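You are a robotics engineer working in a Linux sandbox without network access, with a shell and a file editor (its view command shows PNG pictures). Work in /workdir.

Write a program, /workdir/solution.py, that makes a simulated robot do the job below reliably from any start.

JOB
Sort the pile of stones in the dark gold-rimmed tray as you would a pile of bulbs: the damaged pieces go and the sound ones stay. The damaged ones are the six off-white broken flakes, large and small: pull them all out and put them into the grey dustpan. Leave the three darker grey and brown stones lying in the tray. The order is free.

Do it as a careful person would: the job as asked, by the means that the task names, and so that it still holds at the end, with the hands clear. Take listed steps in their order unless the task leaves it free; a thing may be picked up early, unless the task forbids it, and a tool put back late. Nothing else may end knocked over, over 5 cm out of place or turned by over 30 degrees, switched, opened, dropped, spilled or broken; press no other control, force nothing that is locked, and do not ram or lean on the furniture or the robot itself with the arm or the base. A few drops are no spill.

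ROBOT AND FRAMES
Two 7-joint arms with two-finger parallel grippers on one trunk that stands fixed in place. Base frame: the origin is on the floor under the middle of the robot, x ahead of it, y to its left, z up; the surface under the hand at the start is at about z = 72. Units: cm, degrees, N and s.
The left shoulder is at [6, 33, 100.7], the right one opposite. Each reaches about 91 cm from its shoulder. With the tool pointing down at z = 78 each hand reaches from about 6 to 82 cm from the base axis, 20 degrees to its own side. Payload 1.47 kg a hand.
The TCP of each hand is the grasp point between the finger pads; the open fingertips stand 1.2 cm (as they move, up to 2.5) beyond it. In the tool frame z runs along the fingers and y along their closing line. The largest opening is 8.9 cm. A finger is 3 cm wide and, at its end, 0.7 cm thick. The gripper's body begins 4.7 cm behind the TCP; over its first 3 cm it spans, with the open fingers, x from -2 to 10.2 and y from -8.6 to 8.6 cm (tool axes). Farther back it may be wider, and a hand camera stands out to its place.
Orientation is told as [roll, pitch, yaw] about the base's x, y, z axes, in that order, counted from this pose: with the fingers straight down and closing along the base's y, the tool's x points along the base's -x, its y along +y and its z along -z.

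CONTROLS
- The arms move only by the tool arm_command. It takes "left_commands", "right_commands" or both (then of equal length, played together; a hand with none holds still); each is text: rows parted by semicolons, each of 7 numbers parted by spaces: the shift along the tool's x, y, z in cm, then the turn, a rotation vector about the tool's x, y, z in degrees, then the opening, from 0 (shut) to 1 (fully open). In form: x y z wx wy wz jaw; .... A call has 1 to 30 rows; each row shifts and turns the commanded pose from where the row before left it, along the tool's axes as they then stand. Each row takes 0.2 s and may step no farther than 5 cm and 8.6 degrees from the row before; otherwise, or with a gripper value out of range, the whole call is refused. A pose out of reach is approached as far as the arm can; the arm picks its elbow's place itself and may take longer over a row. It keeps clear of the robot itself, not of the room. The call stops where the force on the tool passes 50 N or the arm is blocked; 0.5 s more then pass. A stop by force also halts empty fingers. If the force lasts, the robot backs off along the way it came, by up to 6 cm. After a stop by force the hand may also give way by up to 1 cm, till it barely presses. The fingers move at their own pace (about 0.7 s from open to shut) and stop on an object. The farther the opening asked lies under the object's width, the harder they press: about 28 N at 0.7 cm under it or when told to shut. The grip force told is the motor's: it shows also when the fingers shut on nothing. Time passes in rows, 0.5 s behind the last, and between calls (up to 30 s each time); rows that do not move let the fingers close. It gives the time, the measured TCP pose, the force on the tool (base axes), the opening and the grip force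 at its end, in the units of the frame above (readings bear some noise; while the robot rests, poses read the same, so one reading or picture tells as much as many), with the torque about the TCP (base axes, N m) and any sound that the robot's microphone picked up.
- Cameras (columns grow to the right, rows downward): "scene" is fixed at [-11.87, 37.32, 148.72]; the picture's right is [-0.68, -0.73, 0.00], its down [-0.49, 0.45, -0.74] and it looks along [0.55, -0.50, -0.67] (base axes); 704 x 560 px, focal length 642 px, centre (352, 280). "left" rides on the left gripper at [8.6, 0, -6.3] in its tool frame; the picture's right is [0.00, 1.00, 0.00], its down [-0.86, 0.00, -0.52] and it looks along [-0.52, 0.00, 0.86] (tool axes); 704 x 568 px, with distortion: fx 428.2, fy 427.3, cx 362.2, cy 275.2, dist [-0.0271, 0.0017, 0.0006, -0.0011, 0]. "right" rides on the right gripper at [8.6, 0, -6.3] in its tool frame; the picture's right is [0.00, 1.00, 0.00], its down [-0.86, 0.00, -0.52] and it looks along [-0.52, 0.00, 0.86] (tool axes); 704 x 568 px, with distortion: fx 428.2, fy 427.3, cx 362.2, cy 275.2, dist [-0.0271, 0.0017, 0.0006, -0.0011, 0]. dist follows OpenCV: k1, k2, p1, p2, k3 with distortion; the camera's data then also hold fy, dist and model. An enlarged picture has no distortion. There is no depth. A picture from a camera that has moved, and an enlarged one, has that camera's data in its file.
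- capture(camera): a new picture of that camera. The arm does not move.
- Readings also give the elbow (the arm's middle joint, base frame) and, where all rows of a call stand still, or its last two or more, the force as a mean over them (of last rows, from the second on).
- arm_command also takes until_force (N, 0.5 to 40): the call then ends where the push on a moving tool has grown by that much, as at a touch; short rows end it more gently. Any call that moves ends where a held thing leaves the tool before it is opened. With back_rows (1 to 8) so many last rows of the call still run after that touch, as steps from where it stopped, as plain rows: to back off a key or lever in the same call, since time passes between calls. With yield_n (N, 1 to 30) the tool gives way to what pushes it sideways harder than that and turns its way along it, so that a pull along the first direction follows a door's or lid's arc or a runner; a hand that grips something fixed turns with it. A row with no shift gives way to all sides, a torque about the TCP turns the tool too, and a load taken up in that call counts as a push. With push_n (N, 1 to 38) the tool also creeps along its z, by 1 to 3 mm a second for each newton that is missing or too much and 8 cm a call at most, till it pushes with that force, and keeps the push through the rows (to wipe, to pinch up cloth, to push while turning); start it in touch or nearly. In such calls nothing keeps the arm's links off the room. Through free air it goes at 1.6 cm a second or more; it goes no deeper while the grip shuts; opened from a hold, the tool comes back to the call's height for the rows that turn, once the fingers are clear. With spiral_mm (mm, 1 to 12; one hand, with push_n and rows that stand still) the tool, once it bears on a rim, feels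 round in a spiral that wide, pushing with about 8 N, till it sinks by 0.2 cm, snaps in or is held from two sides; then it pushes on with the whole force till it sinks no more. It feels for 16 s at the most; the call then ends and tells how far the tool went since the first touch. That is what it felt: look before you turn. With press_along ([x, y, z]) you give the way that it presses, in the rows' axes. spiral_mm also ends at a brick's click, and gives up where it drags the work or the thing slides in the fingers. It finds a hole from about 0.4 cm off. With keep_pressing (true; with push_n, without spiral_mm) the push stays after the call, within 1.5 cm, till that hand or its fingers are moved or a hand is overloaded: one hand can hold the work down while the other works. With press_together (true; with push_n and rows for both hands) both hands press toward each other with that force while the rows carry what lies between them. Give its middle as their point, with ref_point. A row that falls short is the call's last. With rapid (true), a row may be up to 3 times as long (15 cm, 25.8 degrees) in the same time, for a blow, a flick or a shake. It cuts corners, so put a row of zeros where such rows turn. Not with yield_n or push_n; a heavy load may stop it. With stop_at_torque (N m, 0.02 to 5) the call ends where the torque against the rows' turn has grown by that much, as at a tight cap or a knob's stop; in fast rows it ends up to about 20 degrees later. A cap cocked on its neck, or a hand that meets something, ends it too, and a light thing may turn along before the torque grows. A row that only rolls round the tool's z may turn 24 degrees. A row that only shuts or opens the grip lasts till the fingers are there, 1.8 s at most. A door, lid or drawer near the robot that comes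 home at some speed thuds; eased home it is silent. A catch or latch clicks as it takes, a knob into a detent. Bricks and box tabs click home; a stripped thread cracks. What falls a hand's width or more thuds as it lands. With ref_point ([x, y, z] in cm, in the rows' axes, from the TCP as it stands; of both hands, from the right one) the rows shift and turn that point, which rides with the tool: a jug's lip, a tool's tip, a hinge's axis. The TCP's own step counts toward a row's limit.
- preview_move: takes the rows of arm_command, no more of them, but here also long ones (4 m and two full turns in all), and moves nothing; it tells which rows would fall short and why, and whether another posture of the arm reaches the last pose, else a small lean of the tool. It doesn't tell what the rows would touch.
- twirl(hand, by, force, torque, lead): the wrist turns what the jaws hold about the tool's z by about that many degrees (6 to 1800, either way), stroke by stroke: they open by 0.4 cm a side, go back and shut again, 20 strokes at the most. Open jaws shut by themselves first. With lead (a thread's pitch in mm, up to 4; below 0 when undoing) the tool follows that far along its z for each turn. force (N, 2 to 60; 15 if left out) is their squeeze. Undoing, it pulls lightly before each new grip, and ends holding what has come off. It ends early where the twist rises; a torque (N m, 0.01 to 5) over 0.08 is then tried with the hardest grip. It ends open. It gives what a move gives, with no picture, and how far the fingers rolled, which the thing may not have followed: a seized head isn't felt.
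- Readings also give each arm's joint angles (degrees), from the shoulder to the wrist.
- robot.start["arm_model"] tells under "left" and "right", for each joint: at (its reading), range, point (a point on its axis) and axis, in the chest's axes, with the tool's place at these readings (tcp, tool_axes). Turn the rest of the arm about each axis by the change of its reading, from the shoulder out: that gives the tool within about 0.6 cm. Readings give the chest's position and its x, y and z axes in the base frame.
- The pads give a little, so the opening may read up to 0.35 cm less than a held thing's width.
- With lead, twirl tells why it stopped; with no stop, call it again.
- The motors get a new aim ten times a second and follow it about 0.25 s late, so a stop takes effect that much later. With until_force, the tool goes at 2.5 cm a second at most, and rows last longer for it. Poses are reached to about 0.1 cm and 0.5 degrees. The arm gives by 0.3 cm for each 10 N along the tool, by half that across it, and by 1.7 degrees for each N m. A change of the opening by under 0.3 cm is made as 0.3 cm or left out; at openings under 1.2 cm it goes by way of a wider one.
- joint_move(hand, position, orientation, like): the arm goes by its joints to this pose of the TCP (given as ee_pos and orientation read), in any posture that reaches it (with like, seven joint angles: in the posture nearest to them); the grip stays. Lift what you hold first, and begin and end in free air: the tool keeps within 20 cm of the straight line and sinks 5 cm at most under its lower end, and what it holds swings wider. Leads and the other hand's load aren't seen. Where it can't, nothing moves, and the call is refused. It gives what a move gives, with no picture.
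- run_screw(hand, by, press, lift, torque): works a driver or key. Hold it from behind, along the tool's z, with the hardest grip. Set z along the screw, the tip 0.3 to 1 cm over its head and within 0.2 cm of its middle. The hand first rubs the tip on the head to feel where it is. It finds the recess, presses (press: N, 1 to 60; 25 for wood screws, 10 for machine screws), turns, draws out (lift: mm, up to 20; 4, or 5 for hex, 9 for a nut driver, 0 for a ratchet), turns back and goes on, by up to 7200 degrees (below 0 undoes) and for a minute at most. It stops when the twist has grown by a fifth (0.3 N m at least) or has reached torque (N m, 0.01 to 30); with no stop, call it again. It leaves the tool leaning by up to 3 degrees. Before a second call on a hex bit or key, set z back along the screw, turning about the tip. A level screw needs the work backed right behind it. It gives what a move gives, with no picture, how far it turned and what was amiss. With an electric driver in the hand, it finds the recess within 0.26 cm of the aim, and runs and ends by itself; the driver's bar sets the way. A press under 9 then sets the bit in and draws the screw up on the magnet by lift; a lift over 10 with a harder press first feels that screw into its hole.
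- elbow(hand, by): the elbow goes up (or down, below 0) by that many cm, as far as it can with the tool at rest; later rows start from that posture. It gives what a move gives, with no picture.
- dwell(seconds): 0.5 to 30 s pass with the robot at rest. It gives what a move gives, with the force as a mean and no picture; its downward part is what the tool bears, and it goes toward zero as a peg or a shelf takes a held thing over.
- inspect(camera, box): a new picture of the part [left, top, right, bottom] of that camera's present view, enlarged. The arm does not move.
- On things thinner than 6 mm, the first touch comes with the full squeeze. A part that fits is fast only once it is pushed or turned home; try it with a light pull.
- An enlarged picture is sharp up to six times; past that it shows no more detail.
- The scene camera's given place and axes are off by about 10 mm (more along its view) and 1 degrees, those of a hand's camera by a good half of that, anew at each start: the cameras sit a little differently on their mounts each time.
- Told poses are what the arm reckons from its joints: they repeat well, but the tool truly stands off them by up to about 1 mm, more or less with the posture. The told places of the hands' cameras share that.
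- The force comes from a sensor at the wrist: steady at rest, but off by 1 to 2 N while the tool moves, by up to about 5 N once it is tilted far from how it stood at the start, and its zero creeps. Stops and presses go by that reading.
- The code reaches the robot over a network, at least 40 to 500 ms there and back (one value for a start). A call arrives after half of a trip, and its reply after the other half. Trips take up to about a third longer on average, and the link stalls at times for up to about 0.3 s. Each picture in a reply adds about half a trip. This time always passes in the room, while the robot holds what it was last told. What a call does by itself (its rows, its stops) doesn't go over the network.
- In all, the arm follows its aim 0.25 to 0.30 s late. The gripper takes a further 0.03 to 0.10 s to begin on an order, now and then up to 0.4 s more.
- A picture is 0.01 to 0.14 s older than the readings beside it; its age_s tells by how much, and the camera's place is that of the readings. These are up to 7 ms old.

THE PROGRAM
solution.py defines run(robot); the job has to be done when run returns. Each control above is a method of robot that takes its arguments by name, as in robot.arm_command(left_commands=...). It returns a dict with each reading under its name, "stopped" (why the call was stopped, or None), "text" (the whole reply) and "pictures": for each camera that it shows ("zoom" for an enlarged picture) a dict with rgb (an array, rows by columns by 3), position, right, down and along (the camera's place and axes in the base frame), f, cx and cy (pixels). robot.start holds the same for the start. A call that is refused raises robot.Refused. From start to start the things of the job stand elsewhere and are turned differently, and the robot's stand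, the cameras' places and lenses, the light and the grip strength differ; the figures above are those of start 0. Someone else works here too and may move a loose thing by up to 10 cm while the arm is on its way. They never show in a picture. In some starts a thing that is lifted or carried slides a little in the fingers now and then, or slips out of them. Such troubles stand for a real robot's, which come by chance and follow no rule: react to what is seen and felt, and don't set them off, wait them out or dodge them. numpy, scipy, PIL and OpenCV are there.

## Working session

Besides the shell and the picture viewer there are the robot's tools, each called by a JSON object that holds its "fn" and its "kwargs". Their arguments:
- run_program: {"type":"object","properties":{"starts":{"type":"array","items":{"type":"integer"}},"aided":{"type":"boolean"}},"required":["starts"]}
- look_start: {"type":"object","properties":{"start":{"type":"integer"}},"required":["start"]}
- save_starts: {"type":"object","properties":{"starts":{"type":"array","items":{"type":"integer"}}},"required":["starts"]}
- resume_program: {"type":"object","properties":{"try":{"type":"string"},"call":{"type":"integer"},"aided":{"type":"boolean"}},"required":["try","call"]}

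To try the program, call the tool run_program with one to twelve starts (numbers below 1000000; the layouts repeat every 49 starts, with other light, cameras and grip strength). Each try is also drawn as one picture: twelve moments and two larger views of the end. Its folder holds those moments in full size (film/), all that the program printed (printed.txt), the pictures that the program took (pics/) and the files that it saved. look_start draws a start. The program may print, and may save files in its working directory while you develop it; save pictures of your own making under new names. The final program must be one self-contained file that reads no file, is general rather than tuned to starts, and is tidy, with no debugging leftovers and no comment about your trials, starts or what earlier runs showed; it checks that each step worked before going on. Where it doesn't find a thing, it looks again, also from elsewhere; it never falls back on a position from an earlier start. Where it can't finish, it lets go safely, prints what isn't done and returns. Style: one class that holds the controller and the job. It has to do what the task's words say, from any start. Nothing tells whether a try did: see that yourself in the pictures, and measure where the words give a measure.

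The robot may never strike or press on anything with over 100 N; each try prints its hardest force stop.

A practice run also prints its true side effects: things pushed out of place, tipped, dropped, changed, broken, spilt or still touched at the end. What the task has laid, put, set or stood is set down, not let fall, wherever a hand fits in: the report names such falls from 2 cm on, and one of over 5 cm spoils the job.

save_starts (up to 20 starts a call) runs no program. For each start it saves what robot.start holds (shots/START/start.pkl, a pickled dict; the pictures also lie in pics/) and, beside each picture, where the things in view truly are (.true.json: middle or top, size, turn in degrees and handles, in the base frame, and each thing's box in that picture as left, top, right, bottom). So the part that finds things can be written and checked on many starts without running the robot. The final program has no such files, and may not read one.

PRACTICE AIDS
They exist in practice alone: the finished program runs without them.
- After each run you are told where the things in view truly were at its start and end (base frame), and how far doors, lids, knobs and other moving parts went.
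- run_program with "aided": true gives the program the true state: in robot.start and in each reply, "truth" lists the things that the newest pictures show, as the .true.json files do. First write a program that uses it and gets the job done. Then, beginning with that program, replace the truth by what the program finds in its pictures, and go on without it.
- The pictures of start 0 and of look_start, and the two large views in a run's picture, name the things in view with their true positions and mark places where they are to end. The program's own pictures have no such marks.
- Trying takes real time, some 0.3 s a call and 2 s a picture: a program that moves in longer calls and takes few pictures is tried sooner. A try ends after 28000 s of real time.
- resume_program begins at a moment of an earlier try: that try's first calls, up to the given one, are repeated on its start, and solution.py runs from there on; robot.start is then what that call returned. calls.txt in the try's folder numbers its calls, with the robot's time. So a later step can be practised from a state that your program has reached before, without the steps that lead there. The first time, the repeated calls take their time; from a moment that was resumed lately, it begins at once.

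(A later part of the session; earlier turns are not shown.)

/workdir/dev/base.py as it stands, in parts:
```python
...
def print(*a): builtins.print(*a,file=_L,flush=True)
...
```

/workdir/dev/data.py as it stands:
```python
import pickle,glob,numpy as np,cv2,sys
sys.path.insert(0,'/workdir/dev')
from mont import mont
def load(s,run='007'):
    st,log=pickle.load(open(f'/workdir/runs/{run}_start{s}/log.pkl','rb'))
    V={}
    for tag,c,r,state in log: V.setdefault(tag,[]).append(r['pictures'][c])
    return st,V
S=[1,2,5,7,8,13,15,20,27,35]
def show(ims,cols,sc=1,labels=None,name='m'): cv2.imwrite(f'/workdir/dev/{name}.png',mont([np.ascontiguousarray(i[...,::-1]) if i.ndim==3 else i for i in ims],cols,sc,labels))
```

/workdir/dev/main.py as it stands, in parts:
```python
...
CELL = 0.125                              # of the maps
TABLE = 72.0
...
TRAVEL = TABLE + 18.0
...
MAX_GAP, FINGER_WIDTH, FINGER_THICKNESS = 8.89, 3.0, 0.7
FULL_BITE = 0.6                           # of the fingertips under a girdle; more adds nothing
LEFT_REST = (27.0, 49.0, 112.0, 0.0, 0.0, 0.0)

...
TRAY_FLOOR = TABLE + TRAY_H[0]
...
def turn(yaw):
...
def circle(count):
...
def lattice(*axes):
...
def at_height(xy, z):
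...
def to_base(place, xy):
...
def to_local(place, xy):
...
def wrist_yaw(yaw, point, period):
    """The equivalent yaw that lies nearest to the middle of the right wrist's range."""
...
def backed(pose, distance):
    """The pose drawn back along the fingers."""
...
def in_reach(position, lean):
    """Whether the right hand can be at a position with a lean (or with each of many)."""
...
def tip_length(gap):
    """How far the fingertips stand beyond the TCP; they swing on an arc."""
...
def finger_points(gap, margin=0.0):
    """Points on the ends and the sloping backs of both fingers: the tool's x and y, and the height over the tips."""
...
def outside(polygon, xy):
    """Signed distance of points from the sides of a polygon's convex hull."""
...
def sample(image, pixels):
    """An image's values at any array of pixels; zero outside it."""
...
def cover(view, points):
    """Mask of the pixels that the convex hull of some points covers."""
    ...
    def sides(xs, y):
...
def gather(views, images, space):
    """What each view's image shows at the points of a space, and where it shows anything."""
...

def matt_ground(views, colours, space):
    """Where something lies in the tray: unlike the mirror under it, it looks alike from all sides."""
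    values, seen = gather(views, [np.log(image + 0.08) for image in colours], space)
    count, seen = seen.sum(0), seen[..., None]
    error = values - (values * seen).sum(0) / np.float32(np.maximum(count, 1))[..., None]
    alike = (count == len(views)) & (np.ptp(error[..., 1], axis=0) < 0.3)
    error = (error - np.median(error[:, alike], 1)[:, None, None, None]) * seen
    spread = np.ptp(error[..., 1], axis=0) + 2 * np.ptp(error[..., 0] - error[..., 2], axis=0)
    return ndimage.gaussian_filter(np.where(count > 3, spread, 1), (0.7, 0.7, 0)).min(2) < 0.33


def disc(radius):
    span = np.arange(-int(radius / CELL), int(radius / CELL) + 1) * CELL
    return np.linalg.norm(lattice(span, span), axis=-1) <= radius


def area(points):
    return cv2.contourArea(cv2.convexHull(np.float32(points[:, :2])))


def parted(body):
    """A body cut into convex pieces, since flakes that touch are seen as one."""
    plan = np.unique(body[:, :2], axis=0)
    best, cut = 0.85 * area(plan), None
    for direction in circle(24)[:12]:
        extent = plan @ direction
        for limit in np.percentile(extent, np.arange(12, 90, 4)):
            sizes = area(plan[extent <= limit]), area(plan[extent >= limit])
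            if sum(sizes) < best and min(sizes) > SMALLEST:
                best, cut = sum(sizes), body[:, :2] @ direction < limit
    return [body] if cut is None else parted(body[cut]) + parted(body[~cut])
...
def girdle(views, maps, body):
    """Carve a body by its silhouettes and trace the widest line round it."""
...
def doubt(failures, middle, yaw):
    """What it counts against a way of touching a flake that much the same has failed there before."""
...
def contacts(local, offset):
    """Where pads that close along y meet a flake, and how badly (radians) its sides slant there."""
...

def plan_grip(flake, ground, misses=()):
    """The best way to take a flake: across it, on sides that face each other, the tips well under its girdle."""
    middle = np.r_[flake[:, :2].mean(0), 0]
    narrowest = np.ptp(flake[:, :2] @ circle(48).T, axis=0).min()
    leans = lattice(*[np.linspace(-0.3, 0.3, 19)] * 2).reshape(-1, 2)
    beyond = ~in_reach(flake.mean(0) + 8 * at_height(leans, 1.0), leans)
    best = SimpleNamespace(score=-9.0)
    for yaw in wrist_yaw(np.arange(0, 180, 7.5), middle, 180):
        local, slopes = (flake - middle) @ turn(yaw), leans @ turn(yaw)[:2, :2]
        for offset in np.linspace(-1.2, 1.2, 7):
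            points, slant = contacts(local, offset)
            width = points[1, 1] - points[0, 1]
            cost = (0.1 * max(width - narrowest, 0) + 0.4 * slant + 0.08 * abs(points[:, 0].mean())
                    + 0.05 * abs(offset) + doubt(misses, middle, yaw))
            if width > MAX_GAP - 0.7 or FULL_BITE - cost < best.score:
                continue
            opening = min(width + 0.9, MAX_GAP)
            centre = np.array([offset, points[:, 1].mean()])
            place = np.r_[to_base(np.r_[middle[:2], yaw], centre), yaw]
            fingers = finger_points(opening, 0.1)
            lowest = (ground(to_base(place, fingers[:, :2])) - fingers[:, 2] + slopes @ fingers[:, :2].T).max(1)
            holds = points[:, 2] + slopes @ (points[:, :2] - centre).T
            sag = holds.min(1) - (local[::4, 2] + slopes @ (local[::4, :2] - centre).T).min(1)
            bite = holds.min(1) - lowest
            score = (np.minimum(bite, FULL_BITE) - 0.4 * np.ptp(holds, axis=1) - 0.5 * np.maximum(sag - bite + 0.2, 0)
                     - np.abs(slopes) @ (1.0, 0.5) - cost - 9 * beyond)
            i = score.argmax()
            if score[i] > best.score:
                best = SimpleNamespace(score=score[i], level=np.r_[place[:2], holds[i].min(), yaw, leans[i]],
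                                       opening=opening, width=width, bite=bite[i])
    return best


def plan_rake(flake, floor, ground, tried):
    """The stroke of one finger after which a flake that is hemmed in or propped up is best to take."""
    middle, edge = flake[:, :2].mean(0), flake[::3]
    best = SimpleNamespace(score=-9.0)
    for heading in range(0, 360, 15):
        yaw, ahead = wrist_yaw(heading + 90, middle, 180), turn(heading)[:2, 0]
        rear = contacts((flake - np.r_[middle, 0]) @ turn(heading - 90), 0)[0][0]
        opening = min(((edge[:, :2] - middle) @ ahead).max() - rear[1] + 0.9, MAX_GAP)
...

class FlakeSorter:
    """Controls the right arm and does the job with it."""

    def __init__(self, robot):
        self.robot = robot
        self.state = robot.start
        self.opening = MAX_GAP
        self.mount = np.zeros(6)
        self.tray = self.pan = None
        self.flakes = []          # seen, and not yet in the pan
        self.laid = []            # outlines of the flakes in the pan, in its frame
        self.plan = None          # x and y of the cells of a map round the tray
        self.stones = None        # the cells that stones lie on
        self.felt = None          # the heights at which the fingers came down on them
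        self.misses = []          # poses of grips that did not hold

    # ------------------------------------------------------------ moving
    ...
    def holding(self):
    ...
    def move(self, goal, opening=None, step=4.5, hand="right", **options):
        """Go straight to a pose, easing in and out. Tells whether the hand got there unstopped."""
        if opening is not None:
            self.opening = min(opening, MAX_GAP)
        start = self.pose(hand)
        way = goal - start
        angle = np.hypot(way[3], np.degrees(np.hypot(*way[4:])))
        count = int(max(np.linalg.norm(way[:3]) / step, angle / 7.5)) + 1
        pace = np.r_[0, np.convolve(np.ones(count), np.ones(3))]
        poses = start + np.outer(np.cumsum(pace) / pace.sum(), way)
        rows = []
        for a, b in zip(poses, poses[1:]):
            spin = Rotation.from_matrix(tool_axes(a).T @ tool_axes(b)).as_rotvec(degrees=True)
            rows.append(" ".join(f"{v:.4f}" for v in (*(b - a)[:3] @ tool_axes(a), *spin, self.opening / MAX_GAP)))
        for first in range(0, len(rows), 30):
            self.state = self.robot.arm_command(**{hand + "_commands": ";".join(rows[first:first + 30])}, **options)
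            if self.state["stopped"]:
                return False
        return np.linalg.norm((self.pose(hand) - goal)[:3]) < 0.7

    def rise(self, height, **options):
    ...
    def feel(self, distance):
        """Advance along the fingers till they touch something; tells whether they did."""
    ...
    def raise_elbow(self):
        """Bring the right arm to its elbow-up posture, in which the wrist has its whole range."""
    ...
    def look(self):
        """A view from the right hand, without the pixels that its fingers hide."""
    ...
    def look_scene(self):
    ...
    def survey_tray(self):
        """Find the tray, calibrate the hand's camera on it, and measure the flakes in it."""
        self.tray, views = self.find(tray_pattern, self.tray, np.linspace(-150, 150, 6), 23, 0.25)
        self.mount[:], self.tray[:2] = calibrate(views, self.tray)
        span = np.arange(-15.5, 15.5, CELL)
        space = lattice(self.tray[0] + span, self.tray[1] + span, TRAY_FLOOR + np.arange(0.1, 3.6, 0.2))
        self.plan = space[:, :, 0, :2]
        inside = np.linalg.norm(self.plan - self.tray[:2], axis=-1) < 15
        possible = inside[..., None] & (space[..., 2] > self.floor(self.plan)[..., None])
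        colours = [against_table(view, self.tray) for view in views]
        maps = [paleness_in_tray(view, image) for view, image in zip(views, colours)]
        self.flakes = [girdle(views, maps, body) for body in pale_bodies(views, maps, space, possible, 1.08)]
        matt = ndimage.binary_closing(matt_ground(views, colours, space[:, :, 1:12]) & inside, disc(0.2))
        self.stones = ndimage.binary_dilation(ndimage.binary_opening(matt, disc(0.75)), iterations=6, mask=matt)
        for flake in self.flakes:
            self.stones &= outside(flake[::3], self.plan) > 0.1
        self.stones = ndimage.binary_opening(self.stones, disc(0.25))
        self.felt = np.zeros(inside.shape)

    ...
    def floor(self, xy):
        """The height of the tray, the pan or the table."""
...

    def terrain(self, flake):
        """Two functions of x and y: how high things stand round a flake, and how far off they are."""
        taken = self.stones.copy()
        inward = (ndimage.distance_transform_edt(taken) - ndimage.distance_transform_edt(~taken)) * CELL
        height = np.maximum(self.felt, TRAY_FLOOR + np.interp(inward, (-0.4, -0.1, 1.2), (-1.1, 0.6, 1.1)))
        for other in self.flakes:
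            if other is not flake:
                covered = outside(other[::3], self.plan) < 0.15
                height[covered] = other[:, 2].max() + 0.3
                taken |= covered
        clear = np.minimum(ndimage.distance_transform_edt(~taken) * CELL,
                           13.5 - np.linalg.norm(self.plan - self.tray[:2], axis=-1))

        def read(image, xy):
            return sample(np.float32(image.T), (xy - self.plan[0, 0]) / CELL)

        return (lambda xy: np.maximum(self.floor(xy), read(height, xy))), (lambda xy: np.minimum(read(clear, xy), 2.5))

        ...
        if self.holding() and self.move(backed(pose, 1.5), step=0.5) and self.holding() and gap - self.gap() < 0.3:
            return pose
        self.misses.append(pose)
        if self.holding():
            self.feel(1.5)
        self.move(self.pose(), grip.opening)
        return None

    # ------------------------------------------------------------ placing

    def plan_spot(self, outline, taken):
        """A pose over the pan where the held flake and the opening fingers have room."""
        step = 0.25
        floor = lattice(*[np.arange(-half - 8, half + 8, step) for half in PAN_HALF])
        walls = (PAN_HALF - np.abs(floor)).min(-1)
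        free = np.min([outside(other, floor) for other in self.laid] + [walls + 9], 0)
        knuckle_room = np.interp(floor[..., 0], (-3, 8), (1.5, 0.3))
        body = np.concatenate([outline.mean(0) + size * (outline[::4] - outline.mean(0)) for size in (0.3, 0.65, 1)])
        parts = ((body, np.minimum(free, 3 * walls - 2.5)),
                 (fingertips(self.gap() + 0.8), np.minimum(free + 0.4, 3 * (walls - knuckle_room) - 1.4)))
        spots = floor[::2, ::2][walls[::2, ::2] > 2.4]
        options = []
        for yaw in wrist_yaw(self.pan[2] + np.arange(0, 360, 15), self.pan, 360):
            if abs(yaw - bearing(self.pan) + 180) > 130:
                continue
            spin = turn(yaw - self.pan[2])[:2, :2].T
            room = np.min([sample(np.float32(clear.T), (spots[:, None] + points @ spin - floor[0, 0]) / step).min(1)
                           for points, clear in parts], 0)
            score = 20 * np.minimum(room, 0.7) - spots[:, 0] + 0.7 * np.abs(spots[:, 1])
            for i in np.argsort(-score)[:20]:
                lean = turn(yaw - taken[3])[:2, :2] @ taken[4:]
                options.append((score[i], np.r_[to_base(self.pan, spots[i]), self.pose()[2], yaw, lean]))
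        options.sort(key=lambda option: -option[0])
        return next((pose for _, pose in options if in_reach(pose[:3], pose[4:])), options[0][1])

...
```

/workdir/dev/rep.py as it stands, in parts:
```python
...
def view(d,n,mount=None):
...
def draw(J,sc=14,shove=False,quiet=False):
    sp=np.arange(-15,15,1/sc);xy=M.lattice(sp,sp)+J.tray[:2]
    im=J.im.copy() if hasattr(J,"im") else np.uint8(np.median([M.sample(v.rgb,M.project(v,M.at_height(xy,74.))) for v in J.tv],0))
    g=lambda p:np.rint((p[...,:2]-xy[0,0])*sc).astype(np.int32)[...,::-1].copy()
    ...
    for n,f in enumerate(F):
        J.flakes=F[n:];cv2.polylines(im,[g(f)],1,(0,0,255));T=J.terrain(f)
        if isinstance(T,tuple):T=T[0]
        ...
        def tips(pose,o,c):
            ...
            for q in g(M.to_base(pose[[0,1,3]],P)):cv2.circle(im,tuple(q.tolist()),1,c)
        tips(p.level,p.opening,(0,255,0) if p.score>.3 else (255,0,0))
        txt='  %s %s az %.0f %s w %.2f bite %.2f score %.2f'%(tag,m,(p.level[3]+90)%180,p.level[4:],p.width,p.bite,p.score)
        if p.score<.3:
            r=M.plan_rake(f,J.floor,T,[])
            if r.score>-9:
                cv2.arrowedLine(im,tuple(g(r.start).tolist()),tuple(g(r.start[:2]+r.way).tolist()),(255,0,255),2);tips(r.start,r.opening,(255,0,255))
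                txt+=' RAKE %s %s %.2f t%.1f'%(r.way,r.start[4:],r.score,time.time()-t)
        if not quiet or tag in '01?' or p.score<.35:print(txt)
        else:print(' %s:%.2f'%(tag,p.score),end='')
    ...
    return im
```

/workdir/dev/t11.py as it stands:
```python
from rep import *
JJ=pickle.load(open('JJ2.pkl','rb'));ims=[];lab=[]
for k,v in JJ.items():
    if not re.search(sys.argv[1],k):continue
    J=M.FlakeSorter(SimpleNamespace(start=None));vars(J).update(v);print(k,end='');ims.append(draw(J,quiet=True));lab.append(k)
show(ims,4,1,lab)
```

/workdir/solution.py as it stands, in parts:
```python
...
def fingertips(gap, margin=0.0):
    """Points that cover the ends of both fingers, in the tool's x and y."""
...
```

View /workdir/dev/m.png

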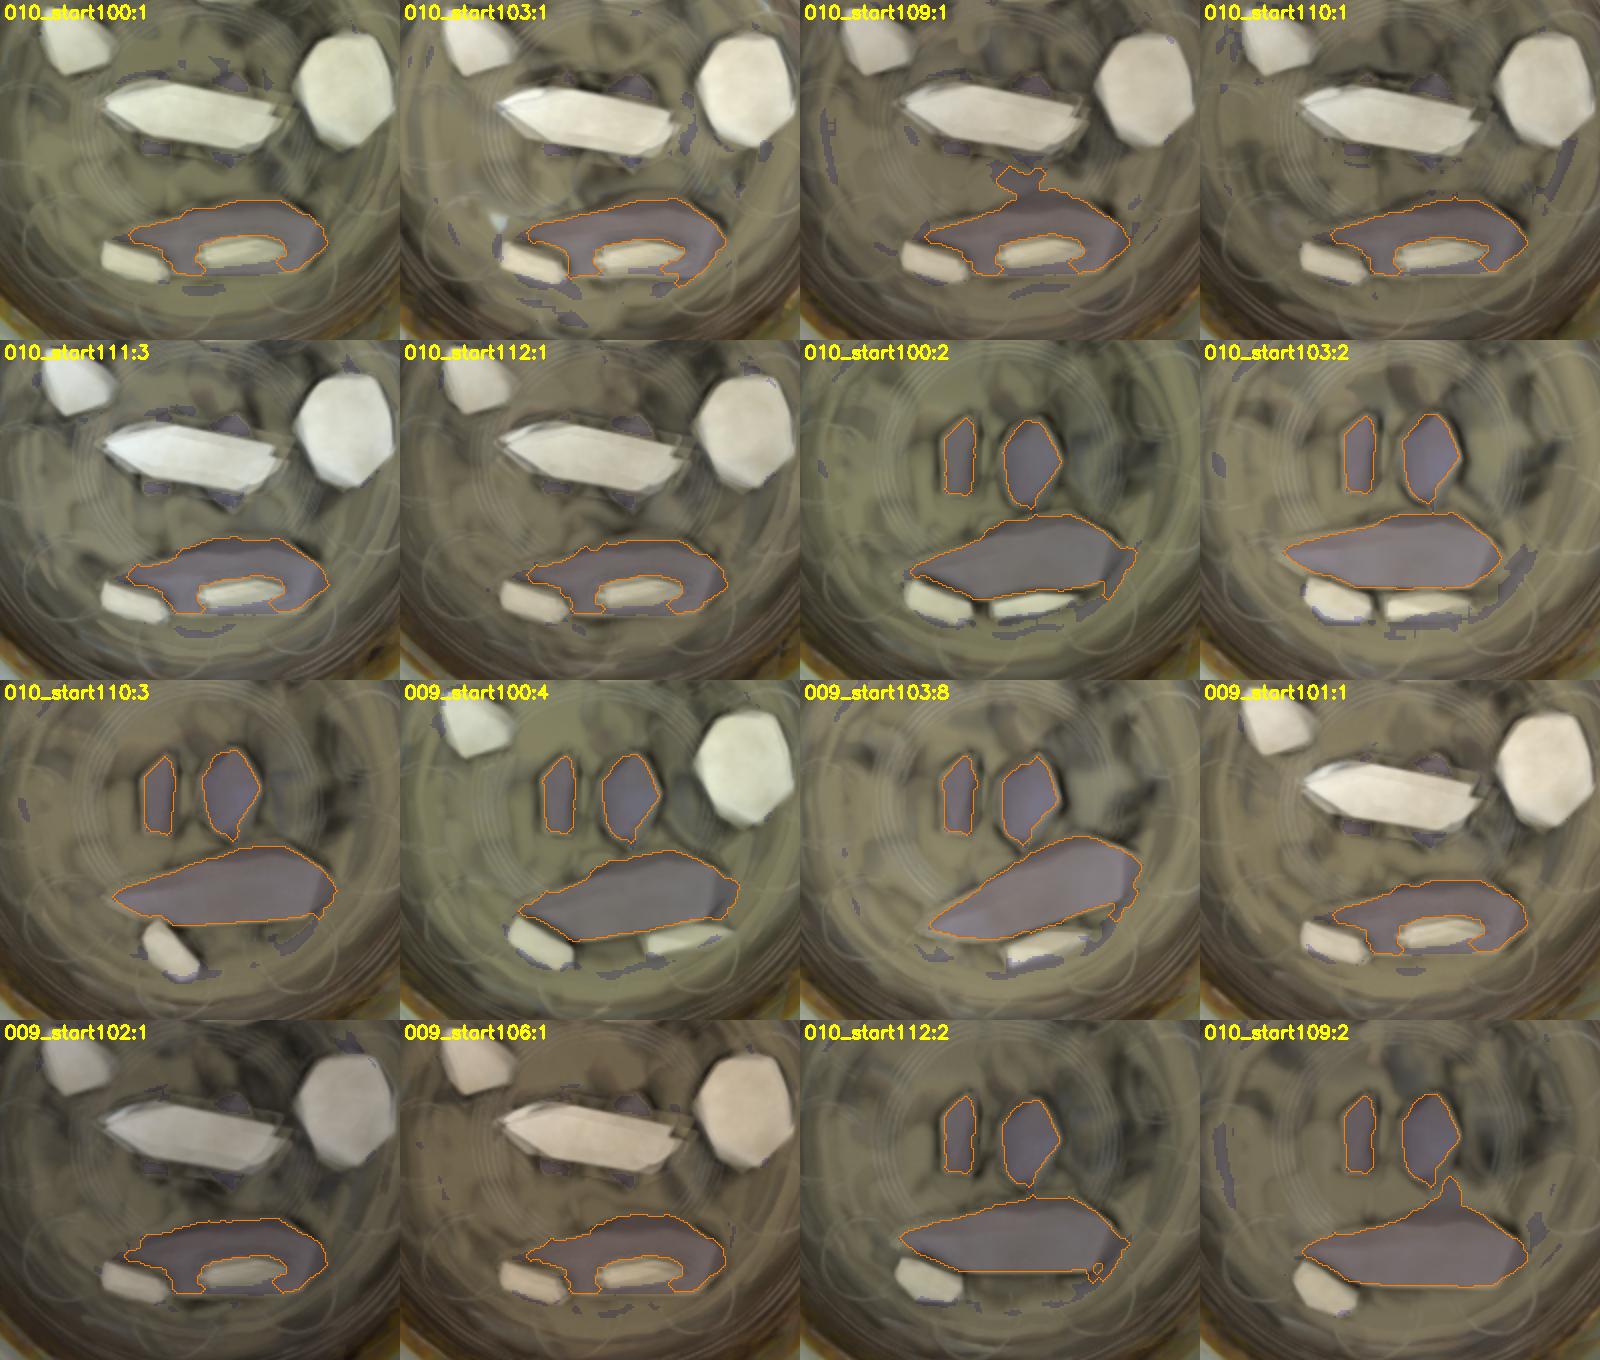

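```bash
cd /workdir && python - <<'E'
s=open('dev/main.py').read()
def rep(a,b,new):
    global s
    i=s.index(a);j=s.index(b,i);s=s[:i]+new+s[j:]
rep("def matt_ground","def area",'''def matt_ground(views, colours, space):
    """Where something lies in the tray: unlike the mirror under it, it looks alike from all sides."""
    values, seen = gather(views, [np.log(image + 0.08) for image in colours], space)
    count, seen = seen.sum(0), seen[..., None]
    error = values - (values * seen).sum(0) / np.float32(np.maximum(count, 1))[..., None]
    alike = (count == count.max()) & (np.ptp(error[..., 1], axis=0) < 0.3)
    error = (error - np.median(error[:, alike], 1)[:, None, None, None]) * seen
    spread = np.ptp(error[..., 1], axis=0) + 2 * np.ptp(error[..., 0] - error[..., 2], axis=0)
    spread = np.where(count > 2, spread * np.interp(count, (3, 4, 6), (1.7, 1.3, 1)), 0.5)
    return ndimage.gaussian_filter(spread, (0.7, 0.7, 0)).min(2) < 0.33


def disc(radius):
    span = np.arange(-int(radius / CELL), int(radius / CELL) + 1) * CELL
    return np.linalg.norm(lattice(span, span), axis=-1) <= radius


def stone_cells(matt, plan, flakes):
    """The cells under the stones: broad matt patches, which go on convexly beneath flakes."""
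    hidden = np.any([outside(flake[::3], plan) < 0.5 for flake in flakes], 0)
    matt = ndimage.binary_opening(ndimage.binary_closing(matt, disc(0.2)), disc(0.25))
    labels, count = ndimage.label(ndimage.binary_opening(matt, disc(0.75)))
    stones = np.zeros_like(matt)
    for i in range(count):
        patch = ndimage.binary_dilation(labels == i + 1, iterations=12, mask=matt)
        stones |= patch | (hidden & (outside(plan[patch], plan) < 0))
    return stones


''')
rep("def plan_grip","class FlakeSorter",'''def plan_grip(flake, ground, misses=()):
    """The best way to take a flake: across it, on sides that face each other, the tips well under its girdle."""
    middle = np.r_[flake[:, :2].mean(0), 0]
    narrowest = np.ptp(flake[:, :2] @ circle(48).T, axis=0).min()
    leans = lattice(*[np.linspace(-0.3, 0.3, 19)] * 2).reshape(-1, 2)
    beyond = ~in_reach(flake.mean(0) + 8 * at_height(leans, 1.0), leans)
    best = SimpleNamespace(score=NO_WAY)
    for yaw in wrist_yaw(np.arange(0, 180, 7.5), middle, 180):
        local, slopes = (flake - middle) @ turn(yaw), leans @ turn(yaw)[:2, :2]
        for offset in np.linspace(-1.2, 1.2, 7):
            points, slant = contacts(local, offset)
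            width = points[1, 1] - points[0, 1]
            cost = (0.3 * max(width / narrowest - 1, 0) + 0.4 * slant + 0.08 * abs(points[:, 0].mean())
                    + 0.05 * abs(offset) + doubt(misses, middle, yaw))
            if width > MAX_GAP - 0.7 or FULL_BITE - cost < best.score:
                continue
            opening = min(width + 0.9, MAX_GAP)
            centre = np.array([offset, points[:, 1].mean()])
            place = np.r_[to_base(np.r_[middle[:2], yaw], centre), yaw]
            fingers = finger_points(opening, 0.1)
            lowest = (ground(to_base(place, fingers[:, :2])) - fingers[:, 2] + slopes @ fingers[:, :2].T).max(1)
            holds = points[:, 2] + slopes @ (points[:, :2] - centre).T
            bite = holds.min(1) - lowest
            score = (np.minimum(bite, FULL_BITE) - 0.4 * np.ptp(holds, axis=1) - np.abs(slopes) @ (1.0, 0.5)
                     - cost + 2 * NO_WAY * (beyond | (bite < LEAST_BITE)))
            i = score.argmax()
            if score[i] > best.score:
                best = SimpleNamespace(score=score[i], level=np.r_[place[:2], holds[i].min(), yaw, leans[i]],
                                       opening=opening, width=width, bite=bite[i])
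    return best


def plan_rake(flake, floor, ground, tried):
    """The stroke of one finger after which a flake that is hemmed in or propped up is best to take."""
    middle, edge = flake[:, :2].mean(0), flake[::3, :2]
    underside = np.maximum(flake[::3, 2] - 0.5, ground(edge)) - floor(edge)
    best = SimpleNamespace(score=NO_WAY)
    for heading in range(0, 360, 15):
        yaw, ahead = wrist_yaw(heading + 90, middle, 180), turn(heading)[:2, 0]
        rear = contacts((flake - np.r_[middle, 0]) @ turn(heading - 90), 0)[0][0]
        opening = min(((edge - middle) @ ahead).max() - rear[1] + 1.0, MAX_GAP)
        centre = middle + (rear[1] - 0.15 + opening / 2) * ahead
        fingers = finger_points(opening, 0.1)
        hind, fore = (fingers[:, 1] < 0) & (fingers[:, 2] == 0), fingers[:, 1] > 0
        for length in (1.2, 1.8, 2.8, 4.5):
            steps = np.linspace(0, length, 10)[:, None, None] * ahead
            climb = ground(edge + steps) - floor(edge + steps)
            track = to_base(np.r_[centre, heading - 90], fingers[:, :2]) + steps
            heights, lowest = ground(track) - fingers[:, 2], floor(track[:, hind]).max(1)
            slope = (heights[:, fore].max(1) - lowest).max() / (opening + 2 * FINGER_THICKNESS)
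            start = np.r_[centre, heights[0, hind].max() + slope * opening / 2, yaw, -slope * ahead]
            if (climb - underside).max() > 0.9 or abs(slope) > 0.4 or lowest[0] > rear[2] + 0.3:
                break
            moved = flake[:, :2] + length * ahead
            score = (plan_grip(np.c_[moved, floor(moved) + 0.7], ground).score - 0.03 * length
                     - 0.3 * climb[-1].max() - 0.03 * abs(rear[0]) * length - doubt(tried, middle, yaw))
            if score > best.score and in_reach(backed(start, 8)[:3], start[4:]):
                best = SimpleNamespace(score=score, start=start, opening=opening, way=(length + 0.15) * ahead)
    return best


''')
s=s.replace("FULL_BITE = 0.6                           # of the fingertips under a girdle; more adds nothing\n","LEAST_BITE, FULL_BITE = 0.15, 0.6         # depth of the fingertips under a girdle\nGOOD_GRIP, NO_WAY = 0.1, -5.0             # scores of plans\nPROPPED, PERCHED = 1.25, 1.7              # mean height of a girdle when a flake leans or lies on a stone\n")
rep("        matt = ndimage.binary_closing(matt_ground","        self.felt = np.zeros",'''        for view in views:
            for flake in self.flakes:
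                view.usable[cover(view, np.r_[flake + (0, 0, 0.25), flake - (0, 0, 0.6)])] = 0
        self.stones = stone_cells(matt_ground(views, colours, space[:, :, 1:12]) & inside, self.plan, self.flakes)
''')
rep("    def terrain","    # ------------------------------------------------------------ placing",'''    def raised(self, flake):
        return np.mean(flake[:, 2] - self.floor(flake[:, :2]))

    def ground(self, flake):
        """A function of x and y that tells how high things stand round a flake."""
        inward = (ndimage.distance_transform_edt(self.stones) - ndimage.distance_transform_edt(~self.stones)) * CELL
        profile = (-1.1, 0.6, 0.8, 1.1) if self.raised(flake) > PERCHED else (-1.1, 0.8, 1.4, 1.6)
        height = np.maximum(self.felt, TRAY_FLOOR + np.interp(inward, (-0.45, -0.15, 0.4, 1.2), profile))
        for other in self.flakes:
            if other is not flake:
                height[outside(other[::3], self.plan) < 0.15] = other[:, 2].max() + 0.3
        height = np.float32(height.T)
        return lambda xy: np.maximum(self.floor(xy), sample(height, (xy - self.plan[0, 0]) / CELL))

    def approach(self, tips, opening, depth):
        """Bring the fingertips down to a pose and on by some depth, or till they touch."""
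        pose = backed(tips, tip_length(opening))
        self.rise(TRAVEL - 5, step=2)
        self.raise_elbow()
        self.move(backed(pose, 7), opening)
        self.look()
        self.move(backed(pose, 1.8), step=2)
        self.feel(1.8 + depth)

    def seat_fingers(self, grip):
        """Bring the open fingers down round a flake. Where they land too high, note what they felt."""
        self.approach(grip.level, grip.opening, 0.85)
        tips = backed(self.pose(), -tip_length(self.gap()))
        if grip.level[2] - tips[2] > LEAST_BITE:
            return True
        x, y = np.moveaxis(np.abs(to_local(tips[[0, 1, 3]], self.plan)), -1, 0)
        under = (x < FINGER_WIDTH / 2 + 0.3) & (np.abs(y - (self.gap() + FINGER_THICKNESS) / 2) < 0.7)
        if (under & self.stones).any():
            under &= self.stones
        self.felt[under] = tips[2] - (self.plan[under] - tips[:2]) @ tips[4:]
        self.move(backed(self.pose(), 3), step=2)
        return False

    def rake(self, stroke):
        """Draw a finger lightly over the ground, so that it drops behind a flake and takes it along."""
        self.approach(stroke.start, stroke.opening, 1.8)
        self.move(self.pose() + np.r_[stroke.way, 0, 0, 0, 0], step=0.07, push_n=2.0)
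        self.move(backed(self.pose(), 3) - np.r_[0.1 * stroke.way, 0, 0, 0, 0], step=1)

    def pinch(self, grip):
        """Shut the seated fingers and lift a little. Gives the pose the flake was taken in, if it is held."""
        pose = backed(self.pose(), max(0, tip_length(grip.width) - tip_length(self.gap()) - 0.05))
        self.move(pose, grip.width - 0.3)
        self.move(pose, 0)
        pose, gap = self.pose(), self.gap()
        if self.holding() and gap < grip.width + 0.6:
            if self.move(backed(pose, 1.5), step=0.5) and self.holding() and gap - self.gap() < 0.3:
                return pose
            if self.holding():
                self.feel(1.5)
        self.move(self.pose(), grip.opening)
        return None

    def pick(self, flake):
        """Take a flake up, or else rake it to where it can be taken. Gives the pose it was taken in, or None."""
        middle = flake[:, :2].mean(0)
        for _ in range(3):
            ground = self.ground(flake)
            grip = plan_grip(flake, ground, self.misses)
            promise = grip.score - 0.5 * (PROPPED < self.raised(flake) < PERCHED)
            if promise < GOOD_GRIP:
                stroke = plan_rake(flake, self.floor, ground, self.raked)
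                if stroke.score > max(promise + 0.1, NO_WAY):
                    self.raked.append(np.r_[middle, stroke.start[3]])
                    return self.rake(stroke)
            if grip.score == NO_WAY:
                break
            if self.seat_fingers(grip):
                taken = self.pinch(grip)
                if taken is None:
                    self.misses.append(np.r_[middle, grip.level[3]])
                return taken
        return None

''')
s=s.replace("        self.misses = []          # poses of grips that did not hold\n","        self.misses = []          # places of grips that did not hold\n        self.raked = []           # and of strokes that were made\n")
s=s.replace("(fingertips(self.gap() + 0.8), np.minimum","(fingers[fingers[:, 2] == 0, :2], np.minimum").replace("        parts = ((body,","        fingers = finger_points(self.gap() + 0.8)\n        parts = ((body,")
s=s.replace("""            return False
        self.move(np.r_[goal[:2], TABLE + hang""","""            return False
        self.look(), self.look_scene()
        self.move(np.r_[goal[:2], TABLE + hang""")
open('dev/main.py','w').write(s)
r=open('dev/rep.py').read()
r=r.replace("J.terrain(f)","J.ground(f)")
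r=r.replace("""        tips(p.level,p.opening,(0,255,0) if p.score>.3 else (255,0,0))
        txt='  %s %s az %.0f %s w %.2f bite %.2f score %.2f'%(tag,m,(p.level[3]+90)%180,p.level[4:],p.width,p.bite,p.score)
        if p.score<.3:""","""        txt='\\n  %s %s r%.2f'%(tag,m[:2],J.raised(f))
        if p.score>-5:
            tips(p.level,p.opening,(0,255,0) if p.score>.1 else (255,0,0))
            txt+=' az %.0f %s w %.2f bite %.2f score %.2f'%((p.level[3]+90)%180,p.level[4:],p.width,p.bite,p.score)
        if p.score-.5*(M.PROPPED<J.raised(f)<M.PERCHED)<.1:""").replace("r.score>-9","r.score>-5").replace("p.score<.35:print(txt)","p.score<.2:print(txt,end='')")
open('dev/rep.py','w').write(r)
E
cd dev; sed -i "s/print(k,end='')/print('\\\\n'+k,end='')/" t11.py; time python mk.py fresh 010:1,2,3,4 009_start100:4,8 009_start103:4,8; python t11.py '.'
```

```text
010_start100:1 2:0.44 3:0.48 4:0.43 5:0.56
  1 [8.12 2.48] r1.98 az 180 [0.13 0.  ] w 1.88 bite 0.96 score 0.49
  0 [ 8.97 -4.01] r1.42 az 22 [-0.03 -0.03] w 3.60 bite 0.87 score 0.22 RAKE [-4.03 -2.33] [-0. -0.] 0.31 t3.3
010_start100:2
  ? [9.11 1.96] r1.10 RAKE [ 2.09 -2.09] [-0.22  0.22] -0.02 t1.9
  0 [ 9.07 -3.79] r1.15 az 75 [0.  0.1] w 4.39 bite 0.56 score 0.13
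010_start103:1 2:0.53 3:0.50 4:0.43 5:0.54
  1 [8.18 2.37] r1.92 az 0 [ 0.   -0.07] w 1.99 bite 0.65 score 0.40
  0 [ 9.01 -4.11] r1.27 az 23 [-0.03 -0.03] w 3.63 bite 0.72 score 0.33 RAKE [-4.49 -1.2 ] [0. 0.] 0.30 t3.2
010_start103:2
  ? [9.37 1.54] r0.47 RAKE [ 1.69 -0.98] [-0.29  0.17] 0.23 t1.2
  0 [ 8.98 -3.88] r0.86 az 82 [-0.07  0.1 ] w 4.28 bite 0.46 score 0.04 RAKE [0.95 0.95] [-0.1 -0.1] 0.11 t2.2
010_start103:3
  ? [9.36 1.52] r0.54 RAKE [ 1.69 -0.98] [-0.29  0.16] 0.23 t1.2
  0 [ 8.99 -3.86] r0.85 az 82 [-0.07  0.13] w 4.45 bite 0.31 score -0.12 RAKE [0.95 0.95] [-0.1 -0.1] 0.07 t2.3
010_start103:4
  ? [9.36 1.48] r0.47 RAKE [ 1.69 -0.98] [-0.28  0.16] 0.23 t1.2
  0 [ 8.99 -3.86] r0.83 az 82 [-0.07  0.1 ] w 4.36 bite 0.43 score -0.02 RAKE [0.95 0.95] [-0.1 -0.1] 0.08 t2.2
010_start109:1 2:0.54 3:0.42 4:0.49 5:0.54
  1 [8.12 2.47] r1.95 az 0 [-0.03 -0.17] w 1.97 bite 0.58 score 0.32
  0 [ 8.95 -4.07] r1.42 az 38 [-0.07 -0.03] w 4.04 bite 1.05 score 0.21 RAKE [-4.03 -2.33] [-0. -0.] 0.26 t3.4
010_start109:2
  ? [ 9.51 -4.67] r0.86 az 68 [-0.13  0.1 ] w 4.36 bite 0.62 score 0.11
010_start110:1 2:0.53 3:0.50 4:0.54 5:0.56
  1 [8.17 2.4 ] r1.93 az 0 [0.1 0. ] w 1.84 bite 0.99 score 0.52
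  0 [ 8.97 -4.06] r1.36 az 15 [-0.03  0.  ] w 3.31 bite 0.78 score 0.26 RAKE [-4.03 -2.33] [-0. -0.] 0.30 t3.2
010_start110:2 4:0.40 5:0.56
  1 [8.15 2.44] r1.93 az 0 [0.1 0. ] w 1.84 bite 0.97 score 0.49
  0 [ 8.97 -4.05] r1.36 az 15 [0. 0.] w 3.31 bite 0.74 score 0.26 RAKE [-4.03 -2.33] [-0. -0.] 0.27 t3.3
010_start110:3
  ? [ 9.66 -1.8 ] r0.85 az 90 [0.   0.07] w 3.67 bite 0.60 score 0.30
010_start111:3 2:0.52 3:0.46 4:0.48 5:0.55
  1 [8.13 2.49] r1.99 az 0 [0.2 0. ] w 1.91 bite 0.99 score 0.45
  0 [ 8.98 -3.97] r1.43 az 22 [-0.03  0.  ] w 3.51 bite 0.89 score 0.24 RAKE [-4.03 -2.33] [-0. -0.] 0.28 t3.3
010_start111:4
  ? [8.89 3.37] r1.48 az 135 [ 0.07 -0.07] w 1.87 bite 0.22 score 0.12 RAKE [4.03 2.32] [-0.35 -0.2 ] -0.57 t3.7
  0 [ 9.1  -3.88] r1.08 az 68 [0.   0.07] w 4.50 bite 0.57 score 0.19
010_start112:1 2:0.53 3:0.46 4:0.37 5:0.55
  1 [8.13 2.38] r1.90 az 180 [0.1 0. ] w 1.89 bite 0.94 score 0.52
  0 [ 8.89 -4.11] r1.34 az 15 [0. 0.] w 3.35 bite 0.63 score 0.25 RAKE [-4.03 -2.33] [-0. -0.] 0.31 t3.3
010_start112:2
  0 [ 8.96 -4.39] r0.81 az 67 [-0.07  0.07] w 4.46 bite 0.57 score 0.20
009_start100:4 3:0.50 4:0.47 5:0.56
  ? [8.82 5.3 ] r0.68 az 112 [-0.17 -0.17] w 5.06 bite 0.36 score -0.71 RAKE [ 2.09 -2.09] [-0.18  0.18] 0.13 t1.8
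  0 [ 9.12 -3.68] r1.05 az 75 [-0.03  0.1 ] w 4.39 bite 0.59 score 0.19
009_start100:8 4:0.43
  ? [9.26 4.5 ] r0.63 az 112 [-0.03 -0.17] w 4.82 bite 0.26 score -0.42 RAKE [ 1.38 -1.38] [-0.16  0.16] 0.09 t1.8
009_start103:4
  ? [9.21 3.58] r0.60 az 105 [-0.13 -0.07] w 5.16 bite 0.46 score -0.40 RAKE [ 1.88 -0.5 ] [-0.37  0.1 ] 0.09 t2.1
009_start103:8
  ? [9.42 2.76] r0.59 az 105 [-0.13 -0.1 ] w 5.01 bite 0.35 score -0.50 RAKE [ 1.88 -0.5 ] [-0.38  0.1 ] 0.03 t1.8
real	1m10.901s
user	1m8.834s
sys	0m5.360s
```

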